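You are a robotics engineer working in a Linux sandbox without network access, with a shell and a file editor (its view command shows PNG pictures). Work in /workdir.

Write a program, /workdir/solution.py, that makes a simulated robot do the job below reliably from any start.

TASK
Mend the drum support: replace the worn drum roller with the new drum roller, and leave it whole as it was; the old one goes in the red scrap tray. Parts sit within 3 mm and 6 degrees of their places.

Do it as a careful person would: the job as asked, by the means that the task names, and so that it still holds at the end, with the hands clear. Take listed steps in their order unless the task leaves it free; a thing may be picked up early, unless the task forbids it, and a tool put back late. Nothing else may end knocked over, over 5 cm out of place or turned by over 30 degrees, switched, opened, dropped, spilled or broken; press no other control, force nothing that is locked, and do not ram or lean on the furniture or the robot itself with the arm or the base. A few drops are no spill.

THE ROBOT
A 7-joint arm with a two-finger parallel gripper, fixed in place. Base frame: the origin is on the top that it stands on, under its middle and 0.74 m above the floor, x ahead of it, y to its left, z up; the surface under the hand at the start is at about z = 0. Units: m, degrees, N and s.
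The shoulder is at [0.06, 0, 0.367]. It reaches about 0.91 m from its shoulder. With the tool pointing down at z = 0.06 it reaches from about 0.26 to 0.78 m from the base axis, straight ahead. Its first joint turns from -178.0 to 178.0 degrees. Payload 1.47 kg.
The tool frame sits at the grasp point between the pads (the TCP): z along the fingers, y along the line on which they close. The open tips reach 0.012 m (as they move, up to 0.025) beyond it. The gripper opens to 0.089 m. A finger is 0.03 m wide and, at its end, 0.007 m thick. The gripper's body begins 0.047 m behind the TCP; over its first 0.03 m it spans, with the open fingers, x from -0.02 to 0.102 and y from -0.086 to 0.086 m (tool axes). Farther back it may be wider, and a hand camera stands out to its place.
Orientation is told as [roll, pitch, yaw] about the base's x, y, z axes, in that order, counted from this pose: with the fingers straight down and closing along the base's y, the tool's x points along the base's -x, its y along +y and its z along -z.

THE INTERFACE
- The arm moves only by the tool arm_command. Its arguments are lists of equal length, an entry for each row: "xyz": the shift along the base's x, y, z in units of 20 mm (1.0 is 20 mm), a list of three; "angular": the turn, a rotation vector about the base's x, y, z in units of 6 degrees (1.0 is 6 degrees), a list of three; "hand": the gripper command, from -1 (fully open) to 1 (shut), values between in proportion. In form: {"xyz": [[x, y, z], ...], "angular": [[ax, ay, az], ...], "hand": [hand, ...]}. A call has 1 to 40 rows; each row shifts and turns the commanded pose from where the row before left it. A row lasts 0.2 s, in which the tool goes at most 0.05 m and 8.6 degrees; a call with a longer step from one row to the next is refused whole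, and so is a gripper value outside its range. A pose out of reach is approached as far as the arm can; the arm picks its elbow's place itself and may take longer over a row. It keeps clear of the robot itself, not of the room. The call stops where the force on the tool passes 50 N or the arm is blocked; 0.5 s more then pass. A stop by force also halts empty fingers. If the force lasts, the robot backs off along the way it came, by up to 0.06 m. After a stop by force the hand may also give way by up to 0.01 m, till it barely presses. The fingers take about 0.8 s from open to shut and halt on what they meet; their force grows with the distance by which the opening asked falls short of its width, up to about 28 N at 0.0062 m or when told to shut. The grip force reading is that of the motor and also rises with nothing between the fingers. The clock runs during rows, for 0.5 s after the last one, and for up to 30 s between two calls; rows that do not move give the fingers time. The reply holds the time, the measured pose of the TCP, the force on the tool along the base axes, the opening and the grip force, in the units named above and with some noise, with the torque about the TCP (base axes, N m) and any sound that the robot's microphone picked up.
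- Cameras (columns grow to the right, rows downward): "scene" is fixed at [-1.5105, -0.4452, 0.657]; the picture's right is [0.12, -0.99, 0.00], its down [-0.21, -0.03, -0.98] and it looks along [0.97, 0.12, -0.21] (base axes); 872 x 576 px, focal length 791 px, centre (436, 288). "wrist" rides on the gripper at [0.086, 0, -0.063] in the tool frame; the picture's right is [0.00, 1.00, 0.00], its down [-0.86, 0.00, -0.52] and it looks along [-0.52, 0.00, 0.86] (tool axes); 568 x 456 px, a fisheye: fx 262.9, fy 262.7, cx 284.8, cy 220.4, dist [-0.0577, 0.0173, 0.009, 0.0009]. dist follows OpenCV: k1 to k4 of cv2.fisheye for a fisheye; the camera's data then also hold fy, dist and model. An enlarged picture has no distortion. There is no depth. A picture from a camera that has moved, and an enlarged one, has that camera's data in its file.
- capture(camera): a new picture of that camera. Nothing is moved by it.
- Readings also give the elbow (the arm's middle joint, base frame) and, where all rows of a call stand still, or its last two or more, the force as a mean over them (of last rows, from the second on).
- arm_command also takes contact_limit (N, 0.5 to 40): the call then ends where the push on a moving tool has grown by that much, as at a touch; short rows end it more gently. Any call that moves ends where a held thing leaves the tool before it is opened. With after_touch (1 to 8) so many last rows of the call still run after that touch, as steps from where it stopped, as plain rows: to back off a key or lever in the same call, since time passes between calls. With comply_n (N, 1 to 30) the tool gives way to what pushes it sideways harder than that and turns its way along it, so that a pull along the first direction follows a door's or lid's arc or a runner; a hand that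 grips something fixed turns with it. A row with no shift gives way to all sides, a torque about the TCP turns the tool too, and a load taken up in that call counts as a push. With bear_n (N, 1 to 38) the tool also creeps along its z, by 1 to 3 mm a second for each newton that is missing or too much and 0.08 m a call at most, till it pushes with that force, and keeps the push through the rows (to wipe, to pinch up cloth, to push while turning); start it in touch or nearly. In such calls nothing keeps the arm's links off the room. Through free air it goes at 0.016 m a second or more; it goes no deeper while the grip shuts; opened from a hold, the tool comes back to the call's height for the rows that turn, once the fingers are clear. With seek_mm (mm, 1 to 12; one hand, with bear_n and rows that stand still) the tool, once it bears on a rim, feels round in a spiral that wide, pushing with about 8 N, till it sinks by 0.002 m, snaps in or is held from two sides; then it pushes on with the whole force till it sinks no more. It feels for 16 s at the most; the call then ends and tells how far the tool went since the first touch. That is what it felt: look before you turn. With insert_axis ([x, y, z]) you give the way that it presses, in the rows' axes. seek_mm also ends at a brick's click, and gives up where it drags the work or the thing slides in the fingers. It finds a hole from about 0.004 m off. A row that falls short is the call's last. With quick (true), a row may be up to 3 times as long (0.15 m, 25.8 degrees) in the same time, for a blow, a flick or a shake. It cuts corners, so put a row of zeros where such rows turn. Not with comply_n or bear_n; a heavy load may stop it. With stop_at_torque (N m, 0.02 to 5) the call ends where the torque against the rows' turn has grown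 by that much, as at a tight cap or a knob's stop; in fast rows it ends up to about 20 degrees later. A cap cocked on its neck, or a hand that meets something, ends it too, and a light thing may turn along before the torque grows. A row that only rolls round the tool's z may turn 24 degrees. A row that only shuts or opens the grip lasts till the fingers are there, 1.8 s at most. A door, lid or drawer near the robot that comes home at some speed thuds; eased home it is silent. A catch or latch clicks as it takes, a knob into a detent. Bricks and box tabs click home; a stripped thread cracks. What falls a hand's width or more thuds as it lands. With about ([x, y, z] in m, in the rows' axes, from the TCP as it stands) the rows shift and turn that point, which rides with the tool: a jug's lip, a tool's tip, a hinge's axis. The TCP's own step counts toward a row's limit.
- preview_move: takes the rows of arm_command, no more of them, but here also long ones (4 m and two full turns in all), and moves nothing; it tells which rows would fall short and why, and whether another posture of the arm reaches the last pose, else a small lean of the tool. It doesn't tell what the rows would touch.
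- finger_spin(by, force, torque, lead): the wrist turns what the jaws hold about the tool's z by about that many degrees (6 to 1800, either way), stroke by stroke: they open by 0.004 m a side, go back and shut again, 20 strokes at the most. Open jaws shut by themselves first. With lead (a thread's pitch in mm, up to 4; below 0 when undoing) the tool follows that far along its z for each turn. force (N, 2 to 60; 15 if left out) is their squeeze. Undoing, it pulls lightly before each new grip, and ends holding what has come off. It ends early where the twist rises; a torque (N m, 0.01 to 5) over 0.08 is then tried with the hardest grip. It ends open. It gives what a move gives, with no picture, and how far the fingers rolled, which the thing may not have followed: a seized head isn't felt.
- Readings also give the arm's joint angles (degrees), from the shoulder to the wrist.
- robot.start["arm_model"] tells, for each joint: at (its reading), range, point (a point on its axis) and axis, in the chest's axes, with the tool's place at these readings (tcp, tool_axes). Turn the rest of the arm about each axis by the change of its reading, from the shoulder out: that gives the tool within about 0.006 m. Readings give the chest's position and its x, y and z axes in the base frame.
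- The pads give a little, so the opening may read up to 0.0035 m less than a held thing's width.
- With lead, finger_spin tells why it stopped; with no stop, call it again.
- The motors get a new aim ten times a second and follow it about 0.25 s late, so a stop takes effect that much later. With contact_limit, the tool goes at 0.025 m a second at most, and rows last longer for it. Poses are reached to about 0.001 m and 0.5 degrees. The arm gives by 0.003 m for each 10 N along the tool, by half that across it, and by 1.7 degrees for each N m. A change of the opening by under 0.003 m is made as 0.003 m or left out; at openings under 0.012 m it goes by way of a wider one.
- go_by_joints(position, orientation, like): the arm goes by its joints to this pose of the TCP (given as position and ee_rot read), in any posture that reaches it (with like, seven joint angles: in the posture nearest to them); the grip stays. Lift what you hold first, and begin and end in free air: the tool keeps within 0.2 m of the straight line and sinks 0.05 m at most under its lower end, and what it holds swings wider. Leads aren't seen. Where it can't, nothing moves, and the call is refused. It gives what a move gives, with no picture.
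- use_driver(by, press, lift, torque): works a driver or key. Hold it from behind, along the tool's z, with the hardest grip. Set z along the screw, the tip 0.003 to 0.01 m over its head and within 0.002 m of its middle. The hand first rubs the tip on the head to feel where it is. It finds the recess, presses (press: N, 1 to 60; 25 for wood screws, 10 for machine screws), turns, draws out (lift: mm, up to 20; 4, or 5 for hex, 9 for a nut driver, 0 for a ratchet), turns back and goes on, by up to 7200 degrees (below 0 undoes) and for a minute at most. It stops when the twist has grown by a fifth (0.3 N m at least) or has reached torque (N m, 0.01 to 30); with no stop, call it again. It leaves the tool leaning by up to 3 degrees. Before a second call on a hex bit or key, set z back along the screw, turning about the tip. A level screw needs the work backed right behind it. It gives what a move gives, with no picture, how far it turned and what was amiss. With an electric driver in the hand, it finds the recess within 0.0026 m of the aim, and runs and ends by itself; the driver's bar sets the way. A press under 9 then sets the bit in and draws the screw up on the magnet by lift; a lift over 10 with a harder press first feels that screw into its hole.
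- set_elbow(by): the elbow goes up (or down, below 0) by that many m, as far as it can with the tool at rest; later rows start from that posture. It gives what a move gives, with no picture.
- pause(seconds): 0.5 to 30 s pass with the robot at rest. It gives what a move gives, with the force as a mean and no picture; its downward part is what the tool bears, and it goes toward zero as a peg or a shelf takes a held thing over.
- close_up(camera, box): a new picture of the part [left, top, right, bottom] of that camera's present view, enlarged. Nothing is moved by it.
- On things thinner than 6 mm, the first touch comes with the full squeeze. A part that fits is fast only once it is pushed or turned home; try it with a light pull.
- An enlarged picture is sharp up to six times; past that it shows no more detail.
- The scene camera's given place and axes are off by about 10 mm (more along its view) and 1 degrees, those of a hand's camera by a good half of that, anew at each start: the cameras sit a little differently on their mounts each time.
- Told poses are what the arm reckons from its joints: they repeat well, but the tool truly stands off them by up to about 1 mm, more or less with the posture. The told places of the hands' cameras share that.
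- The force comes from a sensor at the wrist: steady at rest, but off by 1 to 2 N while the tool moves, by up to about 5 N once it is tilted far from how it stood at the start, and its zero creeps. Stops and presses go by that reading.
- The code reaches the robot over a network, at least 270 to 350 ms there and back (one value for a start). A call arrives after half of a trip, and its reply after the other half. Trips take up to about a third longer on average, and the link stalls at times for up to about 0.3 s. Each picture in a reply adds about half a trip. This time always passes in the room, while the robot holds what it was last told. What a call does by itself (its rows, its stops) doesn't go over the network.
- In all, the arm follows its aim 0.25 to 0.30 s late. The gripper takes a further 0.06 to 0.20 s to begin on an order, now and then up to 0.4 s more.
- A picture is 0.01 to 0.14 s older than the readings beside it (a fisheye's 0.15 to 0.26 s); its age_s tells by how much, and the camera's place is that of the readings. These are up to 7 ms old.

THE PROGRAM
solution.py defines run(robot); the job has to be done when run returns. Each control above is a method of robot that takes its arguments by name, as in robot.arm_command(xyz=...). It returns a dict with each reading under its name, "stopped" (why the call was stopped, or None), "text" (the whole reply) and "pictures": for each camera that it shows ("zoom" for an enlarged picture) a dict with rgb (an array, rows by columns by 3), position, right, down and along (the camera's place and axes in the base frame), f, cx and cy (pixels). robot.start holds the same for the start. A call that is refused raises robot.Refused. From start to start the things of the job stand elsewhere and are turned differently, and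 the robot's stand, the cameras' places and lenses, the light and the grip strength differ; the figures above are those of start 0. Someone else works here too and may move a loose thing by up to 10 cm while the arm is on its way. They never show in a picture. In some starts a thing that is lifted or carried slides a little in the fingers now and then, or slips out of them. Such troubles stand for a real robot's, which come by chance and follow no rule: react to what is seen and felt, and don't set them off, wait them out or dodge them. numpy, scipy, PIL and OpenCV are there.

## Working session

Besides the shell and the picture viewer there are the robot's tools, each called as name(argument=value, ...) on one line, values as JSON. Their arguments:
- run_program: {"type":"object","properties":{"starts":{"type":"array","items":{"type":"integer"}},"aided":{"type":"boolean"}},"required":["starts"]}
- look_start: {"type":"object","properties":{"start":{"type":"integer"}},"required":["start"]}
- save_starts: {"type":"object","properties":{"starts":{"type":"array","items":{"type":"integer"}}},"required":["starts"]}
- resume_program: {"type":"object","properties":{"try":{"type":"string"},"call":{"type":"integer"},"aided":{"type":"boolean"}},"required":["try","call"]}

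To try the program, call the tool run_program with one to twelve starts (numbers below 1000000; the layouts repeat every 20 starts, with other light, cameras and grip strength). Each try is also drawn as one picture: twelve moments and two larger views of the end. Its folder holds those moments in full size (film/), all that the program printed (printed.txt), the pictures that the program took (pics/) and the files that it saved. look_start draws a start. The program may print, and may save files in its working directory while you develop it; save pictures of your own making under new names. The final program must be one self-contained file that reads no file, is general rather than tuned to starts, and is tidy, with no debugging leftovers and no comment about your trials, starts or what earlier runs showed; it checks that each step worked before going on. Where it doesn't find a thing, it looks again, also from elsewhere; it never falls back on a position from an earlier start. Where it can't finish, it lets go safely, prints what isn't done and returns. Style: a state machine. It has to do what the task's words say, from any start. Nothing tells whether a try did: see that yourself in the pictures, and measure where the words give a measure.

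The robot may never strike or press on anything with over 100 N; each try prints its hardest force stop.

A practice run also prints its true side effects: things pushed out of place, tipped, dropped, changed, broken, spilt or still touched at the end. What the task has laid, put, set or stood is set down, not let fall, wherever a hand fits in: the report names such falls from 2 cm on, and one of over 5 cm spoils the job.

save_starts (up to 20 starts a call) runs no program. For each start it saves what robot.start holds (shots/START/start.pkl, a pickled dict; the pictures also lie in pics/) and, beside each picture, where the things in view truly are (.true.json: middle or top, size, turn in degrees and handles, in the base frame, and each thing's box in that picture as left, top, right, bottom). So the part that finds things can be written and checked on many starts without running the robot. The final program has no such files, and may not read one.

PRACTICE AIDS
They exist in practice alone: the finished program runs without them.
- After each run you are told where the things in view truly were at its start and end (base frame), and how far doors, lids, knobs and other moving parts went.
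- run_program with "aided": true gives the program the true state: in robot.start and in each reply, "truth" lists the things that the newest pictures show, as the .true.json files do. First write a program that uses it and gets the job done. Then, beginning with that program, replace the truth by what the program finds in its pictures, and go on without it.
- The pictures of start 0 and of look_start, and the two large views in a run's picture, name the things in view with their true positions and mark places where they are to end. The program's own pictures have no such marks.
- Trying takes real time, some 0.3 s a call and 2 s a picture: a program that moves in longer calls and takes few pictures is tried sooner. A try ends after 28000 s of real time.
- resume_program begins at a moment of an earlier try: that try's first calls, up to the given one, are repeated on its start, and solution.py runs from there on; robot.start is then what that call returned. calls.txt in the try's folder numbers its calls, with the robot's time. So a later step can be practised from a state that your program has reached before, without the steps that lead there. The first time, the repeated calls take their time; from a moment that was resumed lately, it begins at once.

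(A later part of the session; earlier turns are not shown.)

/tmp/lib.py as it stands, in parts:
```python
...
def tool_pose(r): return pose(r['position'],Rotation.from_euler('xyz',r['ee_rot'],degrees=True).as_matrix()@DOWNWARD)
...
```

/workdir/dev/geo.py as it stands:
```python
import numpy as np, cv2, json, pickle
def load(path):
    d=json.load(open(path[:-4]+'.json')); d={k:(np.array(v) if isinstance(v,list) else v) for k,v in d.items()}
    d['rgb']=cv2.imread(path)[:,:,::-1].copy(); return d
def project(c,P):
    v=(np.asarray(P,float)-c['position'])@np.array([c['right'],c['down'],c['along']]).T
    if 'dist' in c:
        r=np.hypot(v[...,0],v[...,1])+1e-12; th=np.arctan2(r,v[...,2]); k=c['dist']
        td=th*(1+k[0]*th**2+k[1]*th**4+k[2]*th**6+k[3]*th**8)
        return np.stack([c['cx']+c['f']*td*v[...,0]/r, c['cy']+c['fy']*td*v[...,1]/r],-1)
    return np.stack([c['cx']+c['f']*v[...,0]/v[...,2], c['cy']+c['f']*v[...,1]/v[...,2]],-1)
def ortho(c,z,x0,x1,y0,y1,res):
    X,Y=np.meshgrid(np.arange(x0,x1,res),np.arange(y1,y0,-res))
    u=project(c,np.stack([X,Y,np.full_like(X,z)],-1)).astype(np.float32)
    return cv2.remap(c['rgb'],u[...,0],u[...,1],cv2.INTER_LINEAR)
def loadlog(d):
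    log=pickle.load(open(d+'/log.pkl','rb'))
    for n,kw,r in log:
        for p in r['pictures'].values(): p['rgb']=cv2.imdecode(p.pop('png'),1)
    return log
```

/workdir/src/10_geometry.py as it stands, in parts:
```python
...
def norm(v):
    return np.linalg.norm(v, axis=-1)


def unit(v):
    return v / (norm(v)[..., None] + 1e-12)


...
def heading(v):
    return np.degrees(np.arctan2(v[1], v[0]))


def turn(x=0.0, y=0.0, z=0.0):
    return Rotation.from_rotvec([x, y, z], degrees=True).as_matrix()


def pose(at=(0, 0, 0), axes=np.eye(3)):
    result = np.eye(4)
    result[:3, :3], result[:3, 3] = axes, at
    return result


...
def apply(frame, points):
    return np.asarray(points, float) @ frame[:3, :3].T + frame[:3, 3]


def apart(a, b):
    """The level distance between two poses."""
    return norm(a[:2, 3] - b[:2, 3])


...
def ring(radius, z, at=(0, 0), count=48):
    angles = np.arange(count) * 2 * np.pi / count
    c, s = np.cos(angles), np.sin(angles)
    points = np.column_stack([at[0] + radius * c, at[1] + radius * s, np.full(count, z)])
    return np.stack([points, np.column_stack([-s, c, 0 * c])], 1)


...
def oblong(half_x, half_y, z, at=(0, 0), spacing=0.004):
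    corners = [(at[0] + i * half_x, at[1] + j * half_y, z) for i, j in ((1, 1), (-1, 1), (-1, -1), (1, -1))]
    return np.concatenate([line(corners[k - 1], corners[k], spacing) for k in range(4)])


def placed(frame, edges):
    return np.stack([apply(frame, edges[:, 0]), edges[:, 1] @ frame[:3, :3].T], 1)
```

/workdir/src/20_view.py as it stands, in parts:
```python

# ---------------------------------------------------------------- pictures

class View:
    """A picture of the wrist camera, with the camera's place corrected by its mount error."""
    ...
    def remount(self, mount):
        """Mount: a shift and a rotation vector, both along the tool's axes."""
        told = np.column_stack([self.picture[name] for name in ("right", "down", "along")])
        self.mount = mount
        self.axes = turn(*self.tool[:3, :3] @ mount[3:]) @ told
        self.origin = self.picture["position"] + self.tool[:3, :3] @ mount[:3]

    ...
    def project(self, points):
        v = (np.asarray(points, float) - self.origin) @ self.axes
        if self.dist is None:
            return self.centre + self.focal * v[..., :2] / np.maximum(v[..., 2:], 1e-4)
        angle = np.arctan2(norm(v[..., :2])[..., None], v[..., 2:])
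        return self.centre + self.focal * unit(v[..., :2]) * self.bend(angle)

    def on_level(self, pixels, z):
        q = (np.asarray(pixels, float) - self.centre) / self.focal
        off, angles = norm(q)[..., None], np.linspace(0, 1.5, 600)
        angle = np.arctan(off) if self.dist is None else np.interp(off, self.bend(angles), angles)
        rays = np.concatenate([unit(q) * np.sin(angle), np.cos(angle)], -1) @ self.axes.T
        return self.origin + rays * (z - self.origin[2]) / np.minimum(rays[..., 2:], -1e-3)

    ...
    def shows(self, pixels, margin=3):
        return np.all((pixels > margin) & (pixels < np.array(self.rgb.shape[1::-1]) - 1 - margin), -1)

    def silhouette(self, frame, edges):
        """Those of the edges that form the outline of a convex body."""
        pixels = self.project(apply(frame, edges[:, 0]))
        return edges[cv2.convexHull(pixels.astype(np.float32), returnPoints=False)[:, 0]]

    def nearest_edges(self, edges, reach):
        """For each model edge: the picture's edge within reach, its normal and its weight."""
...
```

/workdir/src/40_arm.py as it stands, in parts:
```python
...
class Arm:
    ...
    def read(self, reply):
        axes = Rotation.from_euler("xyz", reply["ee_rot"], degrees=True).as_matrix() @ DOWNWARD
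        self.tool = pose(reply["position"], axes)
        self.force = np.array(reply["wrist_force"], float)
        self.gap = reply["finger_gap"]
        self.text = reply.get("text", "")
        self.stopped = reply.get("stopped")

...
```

View /tmp/s.png

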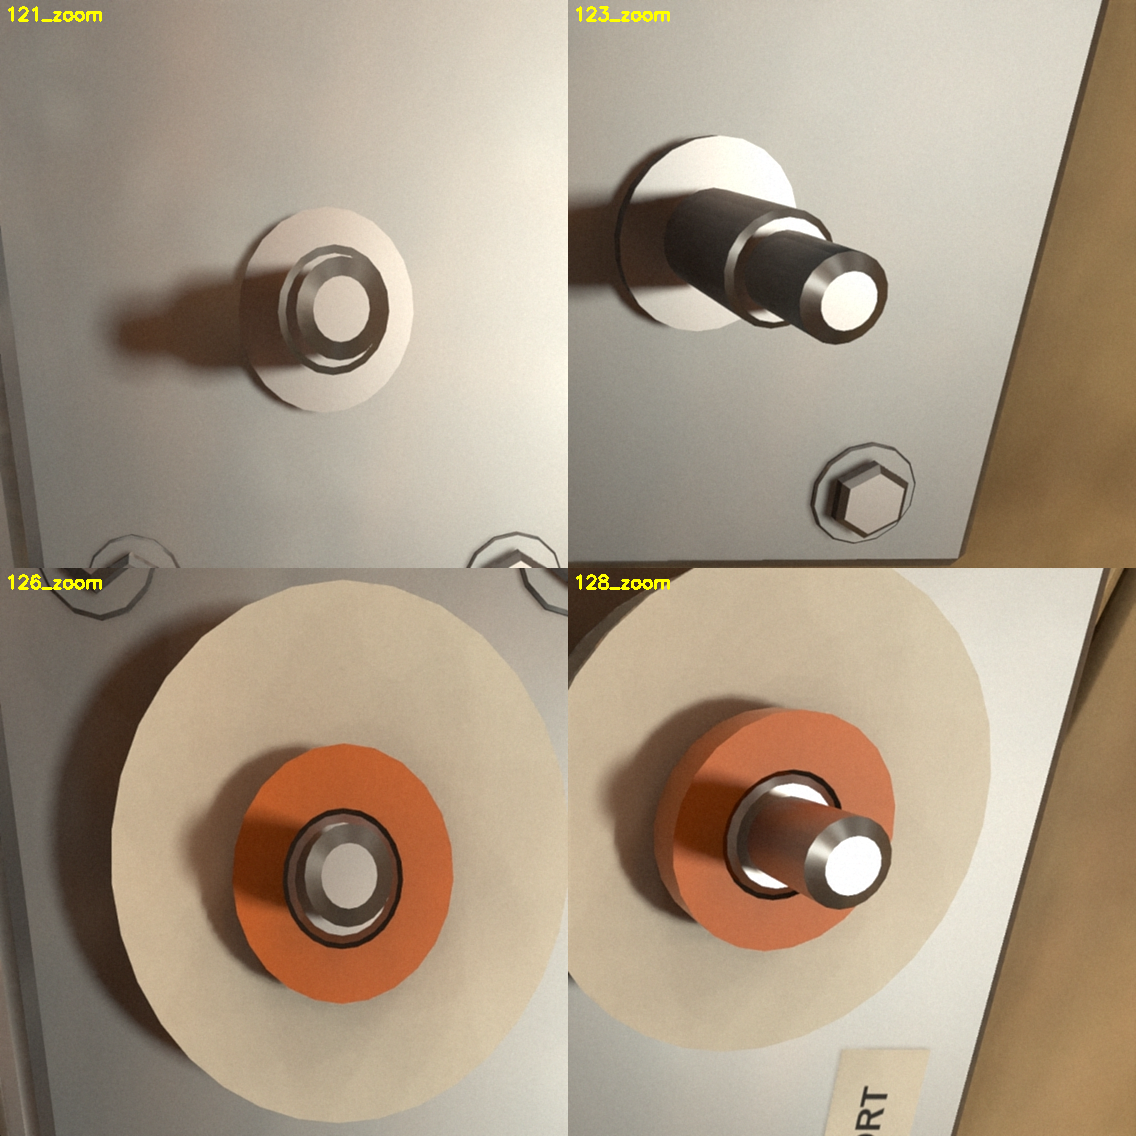

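```bash
cd /workdir/src; cat >> 20_view.py <<'E'

    def edge_support(self, edges, poses, blur):
        """For each pose: how well the picture's edges, blurred by so many pixels, run along the model's."""
        shade = cv2.GaussianBlur(np.sqrt(10 + self.rgb), (0, 0), blur)
        slope = blur / 8 * (cv2.Sobel(shade, -1, 1, 0) + 1j * cv2.Sobel(shade, -1, 0, 1))
        grain = np.sum(slope ** 2, -1) / (np.sum(np.abs(slope) ** 2, -1) + 0.2)
        support = []
        for batch in np.array_split(poses, 1 + len(poses) // 4000):
            pixels = self.project(apply_all(batch, edges[:, 0]))
            along = unit(self.project(apply_all(batch, edges[:, 0] + 1e-4 * edges[:, 1])) - pixels) @ [1, 1j]
            shown = self.shows(pixels)
            at = np.rint(pixels * shown[..., None]).astype(int)
            support.append(np.mean(-(grain[at[..., 1], at[..., 0]] * along.conj() ** 2).real * shown, 1))
        return np.concatenate(support)

    def colour_support(self, colour, spots, poses):
        """For each pose: the share of the spots that show this colour."""
        mask = colour(*np.moveaxis(self.rgb + 4, -1, 0))
        pixels = self.project(apply_all(poses, spots))
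        shown = self.shows(pixels)
        at = np.rint(pixels * shown[..., None]).astype(int)
        return np.mean(mask[at[..., 1], at[..., 0]] & shown, 1)
E
python - <<'E'
p='/workdir/src/10_geometry.py'; s=open(p).read()
s=s.replace('''def apart(a, b):''','''def apply_all(frames, points):
    return points @ frames[:, :3, :3].transpose(0, 2, 1) + frames[:, None, :3, 3]


def spread(half, step):
    """Values from -half to half."""
    return np.arange(-round(half / step), round(half / step) + 1) * step


def poses_around(centre, x=(0,), y=(0,), z=(0,), pitch=(0,), yaw=(0,)):
    """Every combination of these shifts and turns, taken along the axes of a pose."""
    grid = np.stack(np.meshgrid(x, y, z, pitch, yaw), -1).reshape(-1, 5)
    poses = np.tile(np.eye(4), (len(grid), 1, 1))
    poses[:, :3, 3] = grid[:, :3]
    poses[:, :3, :3] = Rotation.from_euler("yz", grid[:, 3:], degrees=True).as_matrix()
    return centre @ poses


def apart(a, b):''')
open(p,'w').write(s)
E
cat > 30_shapes.py <<'E'


# ---------------------------------------------------------------- the things and how to find them

PLATE_TOP, STEP_TOP, PIN_TOP = 0.012, 0.052, 0.074
AXLES = (-0.075, 0.075)  # along the bracket: the roller's axle, then the pulley's
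TRAY_FLOOR, TRAY_RIM = 0.004, 0.030


def is_blue(r, g, b):
    return (b > 1.5 * r) & (b > 1.2 * g)


def is_orange(r, g, b):
    return (r > 1.7 * g) & (g > 1.3 * b)


def is_red(r, g, b):
    return (r > 2.0 * g) & (g < 1.35 * b)


def is_black(r, g, b):
    return (r + g + b < 330) & (r < 1.45 * b) & (g < 1.2 * r)


def is_brown(r, g, b):
    return (r > 1.5 * b) & (r > 1.15 * g)


@dataclass
class Shape:
    """The look of a thing, in a frame at the middle of its underside."""
    height: float
    width: float
    marks: np.ndarray  # edges that show from above
    body: np.ndarray = None  # edges of which only the outline shows
    colour: callable = None
    spots: np.ndarray = None  # where that colour shows
    period: int = 0  # the turn after which it looks the same; 0 if it is round
    length: float = 0.0

    def __post_init__(self):
        self.length = self.length or self.width

    def edges(self, view, frame):
        if self.body is None:
            return self.marks
        return np.concatenate([self.marks, view.silhouette(frame, self.body)])

    def corners(self):
        x, y = self.length / 2, self.width / 2
        return np.array(list(itertools.product((-x, x), (-y, y), (0, self.height))))


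def rings(*profile, count=48):
    return np.concatenate([ring(radius, z, count=count) for radius, z in profile])


def roller(colour):
    return Shape(0.024, 0.058, rings((0.0204, 0.0222), (0.0109, 0.024), (0.0065, 0.024), count=32),
                 rings((0.0288, 0.002), (0.0288, 0.022)), colour, ring(0.025, 0.022, count=12)[:, 0])


CAP = Shape(0.020, 0.026, np.empty((0, 2, 3)),
            rings((0.0109, 0), (0.0128, 0.014), (0.0128, 0.019), (0.0118, 0.020), count=72),
            is_blue, ring(0.008, 0.020, count=8)[:, 0])
SPACER = Shape(0.011, 0.024, ring(0.0065, 0.011, count=32), rings((0.0119, 0), (0.0119, 0.011)),
               is_orange, ring(0.0095, 0.011, count=12)[:, 0])
WORN_ROLLER, NEW_ROLLER = roller(is_brown), roller(is_black)
BAR = Shape(0.010, 0.028, np.concatenate([oblong(0.095, 0.0138, 0.0098, spacing=0.005),
                                          *(ring(0.0045, 0.010, (x, 0), 20) for x in AXLES)]),
            period=180, length=0.190)
PIN = Shape(PIN_TOP, 0.012, rings((0.0025, PIN_TOP), (0.00395, PIN_TOP - 0.0015), count=32))
TRAY = Shape(TRAY_RIM, 0.140, oblong(0.0695, 0.0695, TRAY_RIM - 0.001, spacing=0.01), None, is_red,
             oblong(0.064, 0.064, TRAY_RIM, spacing=0.025)[:, 0] * [0.9, 0.9, 1], period=90)
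BRACKET = Shape(PIN_TOP, 0.100, np.concatenate([
    oblong(0.1245, 0.0495, PLATE_TOP, spacing=0.007), oblong(0.040, 0.007, PLATE_TOP, (0, -0.034)),
    ring(0.027, 0.038, (AXLES[1], 0), 24)]), period=360, length=0.250)


def best_poses(view, shape, poses, step, count=1):
    """The likeliest of these poses, which lie about one step apart."""
    middle = poses[len(poses) // 2]
    edges = shape.edges(view, middle)
    blur = max(1.0, 0.6 * step * view.scale(middle[:3, 3]))
    score = view.edge_support(edges[::1 + len(edges) // 70], poses, blur)
    if shape.colour:
        score += 0.6 * view.colour_support(shape.colour, shape.spots, poses)
    found = []
    for _ in range(count):
        found.append(poses[np.argmax(score)])
        score[norm(poses[:, :3, 3] - found[-1][:3, 3]) < 0.6 * shape.width] = -1
    return found


def fit(view, shape, guess, slack, reach=0.002):
    """Lays the shape's edges on the picture's. Slack: the likely error of the guess along and about its axes.

    Returns the pose and its quality: the share of edges matched, lessened where the colour is wrong.
    """
    def moved(u):
        change = u * slack
        return guess @ pose(change[:3], turn(*change[3:]))

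    def misses(u):
        return np.sum((view.project(apply(moved(u), edges[:, 0])) - targets) * normals, 1)

    def residuals(u):
        scaled = misses(u) / np.maximum(reach * scale / 4, 0.4)
        return np.concatenate([weights * np.sign(scaled) * np.sqrt(np.log1p(scaled ** 2)), u / 2])

    u = np.zeros(6)
    for reach in np.geomspace(max(reach, 0.0006), 0.0006, 3):
        edges = shape.edges(view, moved(u))
        in_room = placed(moved(u), edges)
        targets, normals, weights = view.nearest_edges(in_room, reach)
        scale = view.scale(in_room[:, 0])
        u = least_squares(residuals, u, max_nfev=20).x
    shown = view.shows(targets, 12)
    quality = np.sum(weights * (np.abs(misses(u)) < np.maximum(0.0003 * scale, 0.8))) / max(shown.sum(), len(edges) / 2)
    if shape.colour:
        quality *= min(1.0, view.colour_support(shape.colour, shape.spots, moved(u)[None])[0] / 0.5)
    return moved(u), quality


def find(view, shape, guess, span, step=0.0015, rise=0.001, swing=6):
    """Finds an upright thing within span of the guess, about rise off its level and swing off its turn."""
    yaws = spread(swing, np.degrees(2 * step / shape.length)) if shape.period else (0,)
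    poses = poses_around(guess, spread(span, step), spread(span, step), yaw=yaws)
    slack = np.array([2 * step, 2 * step, rise, 0, 0, 3 if shape.period else 0])
    return fit(view, shape, best_poses(view, shape, poses, step)[0], slack, 1.3 * step)


class Camera:
    """The wrist camera."""

    def __init__(self, robot, arm):
        self.robot, self.arm = robot, arm
        self.first = View(robot.start["pictures"]["wrist"], arm.tool, np.zeros(6))

    def place_in_tool(self):
        return apply(np.linalg.inv(self.first.tool), self.first.origin)

    def whole(self):
        return View(self.robot.capture(camera="wrist")["pictures"]["wrist"], self.arm.tool, self.first.mount)

    def zoom(self, points, margin=0.01):
        """An enlarged picture that holds these points."""
        pixels = self.first.project(apply(self.first.tool @ np.linalg.inv(self.arm.tool), points))
        limits = np.array(self.first.rgb.shape[1::-1])
        half = np.max(np.ptp(pixels, axis=0)) / 2 + margin * self.first.focal[0] / self.range_to(points)
        half = np.clip(half, 48, 150)
        middle = np.clip((pixels.min(0) + pixels.max(0)) / 2, half, limits - half)
        reply = self.robot.close_up(camera="wrist", box=[*(middle - half).tolist(), *(middle + half).tolist()])
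        return View(reply["pictures"]["zoom"], self.arm.tool, self.first.mount)

    def range_to(self, points):
        return norm(np.mean(points, 0) - apply(self.arm.tool, self.place_in_tool()))

    def calibrate(self, sightings, axles):
        """Finds the mount error from sightings (view, axle, the cap's pose) of both caps from several sides.

        Returns the level places of the two axles.
        """
        seen = []
        for view, axle, cap in sightings:
            head = apply(cap, (0, 0, 0.018))
            seen.append((view, axle, view.project(head), norm(head - view.origin)))

        def residuals(x):
            errors = [*x[:3] / 0.006, *x[3:6] / 0.7, (norm(x[6:8] - x[8:10]) - np.ptp(AXLES)) / 0.0003]
            for view, axle, pixel, distance in seen:
                view.remount(x[:6])
                head = np.array([*x[6 + 2 * axle:8 + 2 * axle], CAP_SEAT + 0.018])
                errors += [*(view.project(head) - pixel) / view.scale(head) / 0.0003,
                           (norm(head - view.origin) / distance - 1) / 0.02]
            return errors

        start = np.concatenate([self.first.mount, np.ravel(axles)])
        x = least_squares(residuals, start, x_scale=[0.001] * 3 + [0.1] * 3 + [0.001] * 4, loss="soft_l1").x
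        residuals(x)
        self.first.remount(x[:6])
        return x[6:].reshape(2, 2)
E
sed -i 's/^TRAY_FLOOR, TRAY_RIM = 0.004, 0.030/ROLLER_SEAT, SPACER_SEAT, BAR_SEAT, CAP_SEAT = 0.016, 0.040, 0.052, 0.0625\nTRAY_FLOOR, TRAY_RIM = 0.004, 0.030/' 30_shapes.py
cat > /tmp/t7.py <<'E'
exec(open('/tmp/lib.py').read())
import time,json
def cap_pairs(view):
    below=pose((*view.origin[:2],CAP_SEAT))
    poses=poses_around(below,spread(0.55,0.005),spread(0.55,0.005))
    poses=poses[view.colour_support(is_blue,CAP.spots,poses)>0.3]
    caps=best_poses(view,CAP,poses,0.005,10) if len(poses) else []
    out=[]
    for a,b in itertools.permutations(caps,2):
        if abs(apart(a,b)-0.15)<0.025:
            g=pose(((a+b)[:3,3]/2)*[1,1,0],turn(z=heading((b-a)[:3,3])))
            P=poses_around(g,spread(0.012,0.003),spread(0.012,0.003),yaw=spread(4,2))
            sc=view.edge_support(BRACKET.marks,P,max(1,0.002*view.scale(g[:3,3]))).max()
            out.append((round(sc,2),np.round(g[:2,3],3),round(heading(g[:,0]))))
    return sorted(out,key=lambda o:-o[0])
for s in range(20):
    st=pickle.load(open(f'/workdir/shots/{s}/start.pkl','rb'))
    v=View(st['pictures']['wrist'],tool_pose(st),np.zeros(6))
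    T=[t for f in glob.glob(f'/workdir/shots/{s}/pics/*.true.json') for t in (lambda d:d if isinstance(d,list) else d.get('things'))(json.load(open(f))) if t['name']=='support bracket'][0]
    t0=time.time(); o=cap_pairs(v)
    print(s,T['centre'][:2],T['yaw'],'|',[(float(a),b.tolist(),c) for a,b,c in o[:4]],round(time.time()-t0,1))
E
python /tmp/t7.py
```

```text
0 [0.355, 0.234] 15.0 | [] 0.2
1 [0.22, -0.383] 128.0 | [(0.58, [0.218, -0.377], -52), (0.56, [0.226, -0.38], -49), (0.54, [0.226, -0.38], 131), (0.53, [0.218, -0.377], 128)] 0.3
2 [0.466, -0.167] 176.0 | [(0.49, [0.452, -0.161], 172), (0.49, [0.452, -0.161], 172), (0.49, [0.452, -0.161], 172), (0.49, [0.452, -0.161], 172)] 1.4
3 [0.447, 0.16] -153.0 | [(0.52, [0.444, 0.16], 27), (0.52, [0.441, 0.145], 30), (0.51, [0.439, 0.153], 24), (0.47, [0.439, 0.153], -156)] 0.5
4 [0.457, 0.272] -135.0 | [(0.52, [0.45, 0.283], -134), (0.51, [0.46, 0.278], -136), (0.51, [0.452, 0.275], -139), (0.51, [0.455, 0.273], -136)] 2.2
5 [0.368, 0.223] 12.0 | [(0.45, [0.366, 0.233], 13), (0.38, [0.366, 0.233], -167)] 0.2
6 [0.468, -0.239] 156.0 | [(0.63, [0.465, -0.24], 158), (0.62, [0.473, -0.237], 153), (0.62, [0.465, -0.234], 152), (0.61, [0.463, -0.247], 152)] 0.7
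7 [0.4, 0.145] -121.0 | [(0.46, [0.403, 0.133], -121), (0.46, [0.405, 0.126], -117), (0.45, [0.4, 0.126], -122), (0.44, [0.395, 0.13], -125)] 0.7
8 [0.481, 0.221] -3.0 | [(0.53, [0.48, 0.222], -4), (0.38, [0.48, 0.222], 176)] 0.2
9 [0.354, 0.224] -3.0 | [(0.56, [0.35, 0.226], -4), (0.37, [0.35, 0.226], 176)] 0.2
10 [0.38, 0.278] -142.0 | [(0.53, [0.377, 0.275], 39), (0.51, [0.377, 0.275], -141)] 0.2
11 [0.508, -0.042] 151.0 | [(0.45, [0.498, -0.055], -26), (0.45, [0.498, -0.055], 154), (0.45, [0.5, -0.045], -33), (0.44, [0.508, -0.047], -35)] 0.6
12 [0.403, -0.14] 155.0 | [(0.57, [0.402, -0.136], 155), (0.55, [0.409, -0.139], 156), (0.54, [0.407, -0.147], 150), (0.52, [0.409, -0.139], -24)] 0.4
13 [0.376, 0.233] 6.0 | [] 0.2
14 [0.45, -0.141] 155.0 | [(0.42, [0.45, -0.15], 151), (0.42, [0.45, -0.15], 151), (0.42, [0.45, -0.15], 151), (0.42, [0.45, -0.15], 151)] 0.9
15 [0.436, 0.268] -6.0 | [(0.54, [0.429, 0.281], -7), (0.48, [0.429, 0.271], 0), (0.46, [0.429, 0.271], 180), (0.45, [0.429, 0.281], 173)] 0.3
16 [0.525, -0.196] 156.0 | [(0.46, [0.521, -0.207], -23), (0.45, [0.518, -0.202], -28), (0.44, [0.521, -0.207], 157), (0.44, [0.511, -0.207], -20)] 1.1
17 [0.489, -0.096] -176.0 | [(0.52, [0.48, -0.092], 4), (0.5, [0.48, -0.092], -176), (0.5, [0.475, -0.107], 4), (0.49, [0.468, -0.102], 9)] 0.6
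18 [0.462, -0.275] 176.0 | [(0.67, [0.452, -0.278], 176), (0.66, [0.442, -0.276], 178), (0.59, [0.452, -0.286], 171), (0.59, [0.452, -0.286], 171)] 1.0
19 [0.487, 0.229] 17.0 | [(0.59, [0.483, 0.228], 17), (0.5, [0.483, 0.228], -163)] 0.3
```

```bash
cd /workdir/src; python - <<'E'
p='/workdir/src/20_view.py'; s=open(p).read()
s=s.replace('''    def colour_support(self, colour, spots, poses):
        """For each pose: the share of the spots that show this colour."""
        mask = colour(*np.moveaxis(self.rgb + 4, -1, 0))
        pixels = self.project(apply_all(poses, spots))
        shown = self.shows(pixels)
        at = np.rint(pixels * shown[..., None]).astype(int)
        return np.mean(mask[at[..., 1], at[..., 0]] & shown, 1)
''','''    def mask(self, colour):
        return colour(*np.moveaxis(self.rgb + 4, -1, 0))

    def colour_support(self, colour, spots, poses):
        """For each pose: the share of the spots that show this colour."""
        pixels = self.project(apply_all(poses, spots))
        shown = self.shows(pixels)
        at = np.rint(pixels * shown[..., None]).astype(int)
        return np.mean(self.mask(colour)[at[..., 1], at[..., 0]] & shown, 1)

    def patches(self, colour, width, z):
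        """Where patches of this colour and of about this width lie, if they are at height z."""
        mask = cv2.morphologyEx(self.mask(colour).astype(np.uint8), cv2.MORPH_OPEN, np.ones((2, 2)))
        _, _, stats, middles = cv2.connectedComponentsWithStats(mask)
        places = self.on_level(middles[1:], z)
        widths = np.sqrt(stats[1:, cv2.CC_STAT_AREA] * 4 / np.pi) / self.scale(places)
        return places[(widths > 0.55 * width) & (widths < 1.8 * width) & (norm(places) < 1.1)]
''')
open(p,'w').write(s)
E
cat > /tmp/t7.py <<'E'
exec(open('/tmp/lib.py').read())
import time,json
def cap_pairs(view):
    caps=view.patches(is_blue,CAP.width,0.076)
    out=[]
    for a,b in itertools.permutations(caps,2):
        if abs(norm(a-b)-0.15)<0.025:
            g=pose(((a+b)/2)*[1,1,0],turn(z=heading(b-a)))
            P=poses_around(g,spread(0.012,0.003),spread(0.012,0.003),yaw=spread(4,2))
            sc=view.edge_support(BRACKET.marks,P,max(1,0.002*view.scale(g[:3,3]))).max()
            out.append((round(sc,2),np.round(g[:2,3],3),round(heading(g[:,0]))))
    return sorted(out,key=lambda o:-o[0]),len(caps)
for s in range(20):
    st=pickle.load(open(f'/workdir/shots/{s}/start.pkl','rb'))
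    v=View(st['pictures']['wrist'],tool_pose(st),np.zeros(6))
    T=[t for f in glob.glob(f'/workdir/shots/{s}/pics/*.true.json') for t in (lambda d:d if isinstance(d,list) else d.get('things'))(json.load(open(f))) if t['name']=='support bracket'][0]
    t0=time.time(); o,n=cap_pairs(v)
    print(s,T['centre'][:2],T['yaw'],n,'|',[(float(a),b.tolist(),c) for a,b,c in o[:4]],round(time.time()-t0,1))
E
python /tmp/t7.py
```

```text
0 [0.355, 0.234] 15.0 3 | [] 0.0
1 [0.22, -0.383] 128.0 3 | [(0.57, [0.221, -0.377], -52), (0.55, [0.221, -0.377], 128)] 0.1
2 [0.466, -0.167] 176.0 2 | [(0.51, [0.458, -0.155], 177), (0.29, [0.458, -0.155], -3)] 0.1
3 [0.447, 0.16] -153.0 2 | [(0.5, [0.446, 0.163], 28), (0.48, [0.446, 0.163], -152)] 0.1
4 [0.457, 0.272] -135.0 2 | [(0.52, [0.462, 0.279], -137), (0.4, [0.462, 0.279], 43)] 0.1
5 [0.368, 0.223] 12.0 1 | [] 0.0
6 [0.468, -0.239] 156.0 3 | [(0.64, [0.466, -0.239], 156), (0.36, [0.466, -0.239], -24)] 0.1
7 [0.4, 0.145] -121.0 3 | [(0.45, [0.403, 0.136], -122), (0.44, [0.403, 0.136], 58)] 0.1
8 [0.481, 0.221] -3.0 3 | [(0.52, [0.481, 0.225], -3), (0.39, [0.481, 0.225], 177)] 0.1
9 [0.354, 0.224] -3.0 3 | [(0.54, [0.351, 0.229], -3), (0.37, [0.351, 0.229], 177)] 0.1
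10 [0.38, 0.278] -142.0 2 | [(0.52, [0.379, 0.279], 39), (0.52, [0.379, 0.279], -141)] 0.1
11 [0.508, -0.042] 151.0 3 | [(0.37, [0.519, -0.042], 150), (0.32, [0.519, -0.042], -30)] 0.1
12 [0.403, -0.14] 155.0 2 | [] 0.0
13 [0.376, 0.233] 6.0 2 | [] 0.0
14 [0.45, -0.141] 155.0 2 | [] 0.0
15 [0.436, 0.268] -6.0 2 | [(0.53, [0.429, 0.281], -6), (0.45, [0.429, 0.281], 174)] 0.1
16 [0.525, -0.196] 156.0 2 | [(0.34, [0.53, -0.196], 157), (0.27, [0.53, -0.196], -23)] 0.1
17 [0.489, -0.096] -176.0 3 | [(0.53, [0.48, -0.092], 5), (0.51, [0.48, -0.092], -175)] 0.1
18 [0.462, -0.275] 176.0 2 | [(0.68, [0.454, -0.279], 176), (0.43, [0.454, -0.279], -4)] 0.1
19 [0.487, 0.229] 17.0 3 | [(0.6, [0.486, 0.231], 18), (0.5, [0.486, 0.231], -162)] 0.1
```

```bash
cd /workdir; cat > /tmp/t8.py <<'E'
exec(open('/tmp/lib.py').read())
import json
ims=[]
for s in (0,5,12,13,14,16):
    st=pickle.load(open(f'/workdir/shots/{s}/start.pkl','rb'))
    v=View(st['pictures']['wrist'],tool_pose(st),np.zeros(6))
    T=[t for f in glob.glob(f'/workdir/shots/{s}/pics/*.true.json') for t in (lambda d:d if isinstance(d,list) else d.get('things'))(json.load(open(f))) if t['name']=='support bracket'][0]
    u=v.project(T['centre']).astype(int); u=np.clip(u,80,[488,376]); sl=np.s_[u[1]-80:u[1]+80,u[0]-80:u[0]+80]
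    im=st['pictures']['wrist']['rgb'][:,:,::-1].copy(); m=im.copy(); m[v.mask(is_blue)]=(0,255,0)
    ims+=[cv2.resize(i[sl],None,fx=2,fy=2) for i in (im,m)]
grid(ims,4)
E
python /tmp/t8.py
```

```text
(no output)
```

View /tmp/a.png

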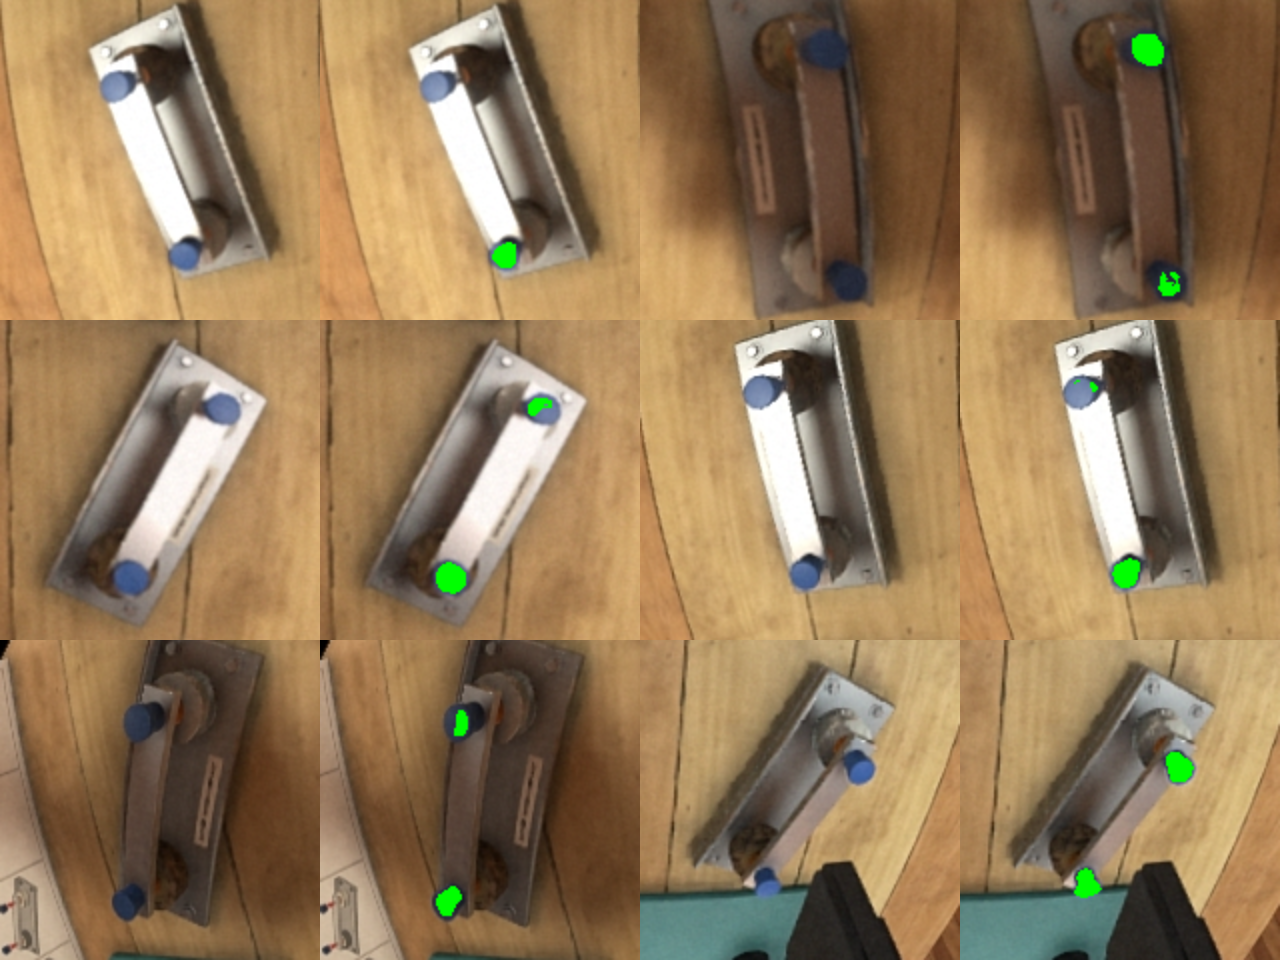

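```bash
cd /workdir/src; python - <<'E'
p='/workdir/src/20_view.py'; s=open(p).read()
s=s[:s.index('    def mask(self, colour):')]+'''    def strength(self, colour):
        return colour(*np.moveaxis(self.rgb + 4, -1, 0))

    def colour_support(self, colour, spots, poses):
        """For each pose: the share of the spots that show this colour."""
        pixels = self.project(apply_all(poses, spots))
        shown = self.shows(pixels)
        at = np.rint(pixels * shown[..., None]).astype(int)
        return np.mean((self.strength(colour)[at[..., 1], at[..., 0]] > 1) & shown, 1)

    def patches(self, colour, width, z):
        """Where patches of this colour and of about this width lie, if they are at height z."""
        strength, found = self.strength(colour), []
        for least in (1.0, 1.1, 1.25):
            mask = cv2.morphologyEx((strength > least).astype(np.uint8), cv2.MORPH_OPEN, np.ones((3, 3)))
            _, _, stats, middles = cv2.connectedComponentsWithStats(mask)
            for area, place in zip(stats[1:, cv2.CC_STAT_AREA], self.on_level(middles[1:], z)):
                size = np.sqrt(area * 4 / np.pi) / self.scale(place) / width
                if 0.55 < size < 1.7 and norm(place) < 1.1 and all(norm(place - old) > width for old in found):
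                    found.append(place)
        return found
'''
open(p,'w').write(s)
p='/workdir/src/30_shapes.py'; s=open(p).read()
s=s[:s.index('def is_blue')]+'''# A colour test gives more than 1 where a pixel has that colour.

def blue(r, g, b):
    return np.minimum(b / (1.12 * r), b / (1.1 * g))


def orange(r, g, b):
    return np.minimum(r / (1.55 * g), g / (1.15 * b))


def red(r, g, b):
    return np.minimum(r / (1.6 * g), 1.4 * b / g)


def black(r, g, b):
    return np.minimum.reduce([400 / (r + g + b), 1.55 * b / r, 1.2 * r / g])


def brown(r, g, b):
    return np.minimum(r / (1.5 * b), r / (1.12 * g))


'''+s[s.index('@dataclass'):]
for c in ('blue','orange','red','black','brown'): s=s.replace('is_'+c,c)
open(p,'w').write(s)
E
sed -i 's/is_blue/blue/' /tmp/t7.py; python /tmp/t7.py | cut -c1-150
```

```text
0 [0.355, 0.234] 15.0 7 | [(0.5, [0.352, 0.241], -165), (0.49, [0.352, 0.241], 15)] 0.1
1 [0.22, -0.383] 128.0 3 | [(0.57, [0.22, -0.378], -52), (0.54, [0.22, -0.378], 128)] 0.1
2 [0.466, -0.167] 176.0 3 | [(0.5, [0.455, -0.156], 177), (0.3, [0.455, -0.156], -3)] 0.1
3 [0.447, 0.16] -153.0 4 | [(0.52, [0.444, 0.161], 27), (0.45, [0.444, 0.161], -153)] 0.1
4 [0.457, 0.272] -135.0 4 | [(0.5, [0.457, 0.278], -136), (0.4, [0.457, 0.278], 44)] 0.1
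5 [0.368, 0.223] 12.0 3 | [(0.45, [0.364, 0.236], 12), (0.38, [0.364, 0.236], -168)] 0.1
6 [0.468, -0.239] 156.0 3 | [(0.63, [0.465, -0.239], 156), (0.36, [0.465, -0.239], -24)] 0.1
7 [0.4, 0.145] -121.0 3 | [(0.45, [0.402, 0.133], -122), (0.44, [0.402, 0.133], 58)] 0.1
8 [0.481, 0.221] -3.0 5 | [(0.5, [0.48, 0.223], -3), (0.41, [0.48, 0.223], 177)] 0.1
9 [0.354, 0.224] -3.0 5 | [(0.51, [0.35, 0.228], -3), (0.37, [0.35, 0.228], 177)] 0.1
10 [0.38, 0.278] -142.0 5 | [(0.54, [0.377, 0.278], 38), (0.5, [0.377, 0.278], -142)] 0.1
11 [0.508, -0.042] 151.0 3 | [(0.44, [0.514, -0.046], -30), (0.44, [0.514, -0.046], 150)] 0.1
12 [0.403, -0.14] 155.0 4 | [(0.55, [0.408, -0.138], 155), (0.51, [0.408, -0.138], -25)] 0.1
13 [0.376, 0.233] 6.0 5 | [(0.55, [0.367, 0.232], -174), (0.49, [0.367, 0.232], 6)] 0.1
14 [0.45, -0.141] 155.0 3 | [(0.42, [0.448, -0.142], 156), (0.23, [0.448, -0.142], -24)] 0.1
15 [0.436, 0.268] -6.0 2 | [(0.51, [0.428, 0.278], -7), (0.46, [0.428, 0.278], 173)] 0.1
16 [0.525, -0.196] 156.0 3 | [(0.36, [0.526, -0.199], 157), (0.28, [0.526, -0.199], -23)] 0.1
17 [0.489, -0.096] -176.0 3 | [(0.5, [0.478, -0.094], 4), (0.5, [0.478, -0.094], -176)] 0.1
18 [0.462, -0.275] 176.0 3 | [(0.64, [0.452, -0.28], 176), (0.43, [0.452, -0.28], -4)] 0.1
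19 [0.487, 0.229] 17.0 3 | [(0.63, [0.484, 0.227], 18), (0.5, [0.484, 0.227], -162)] 0.1
```

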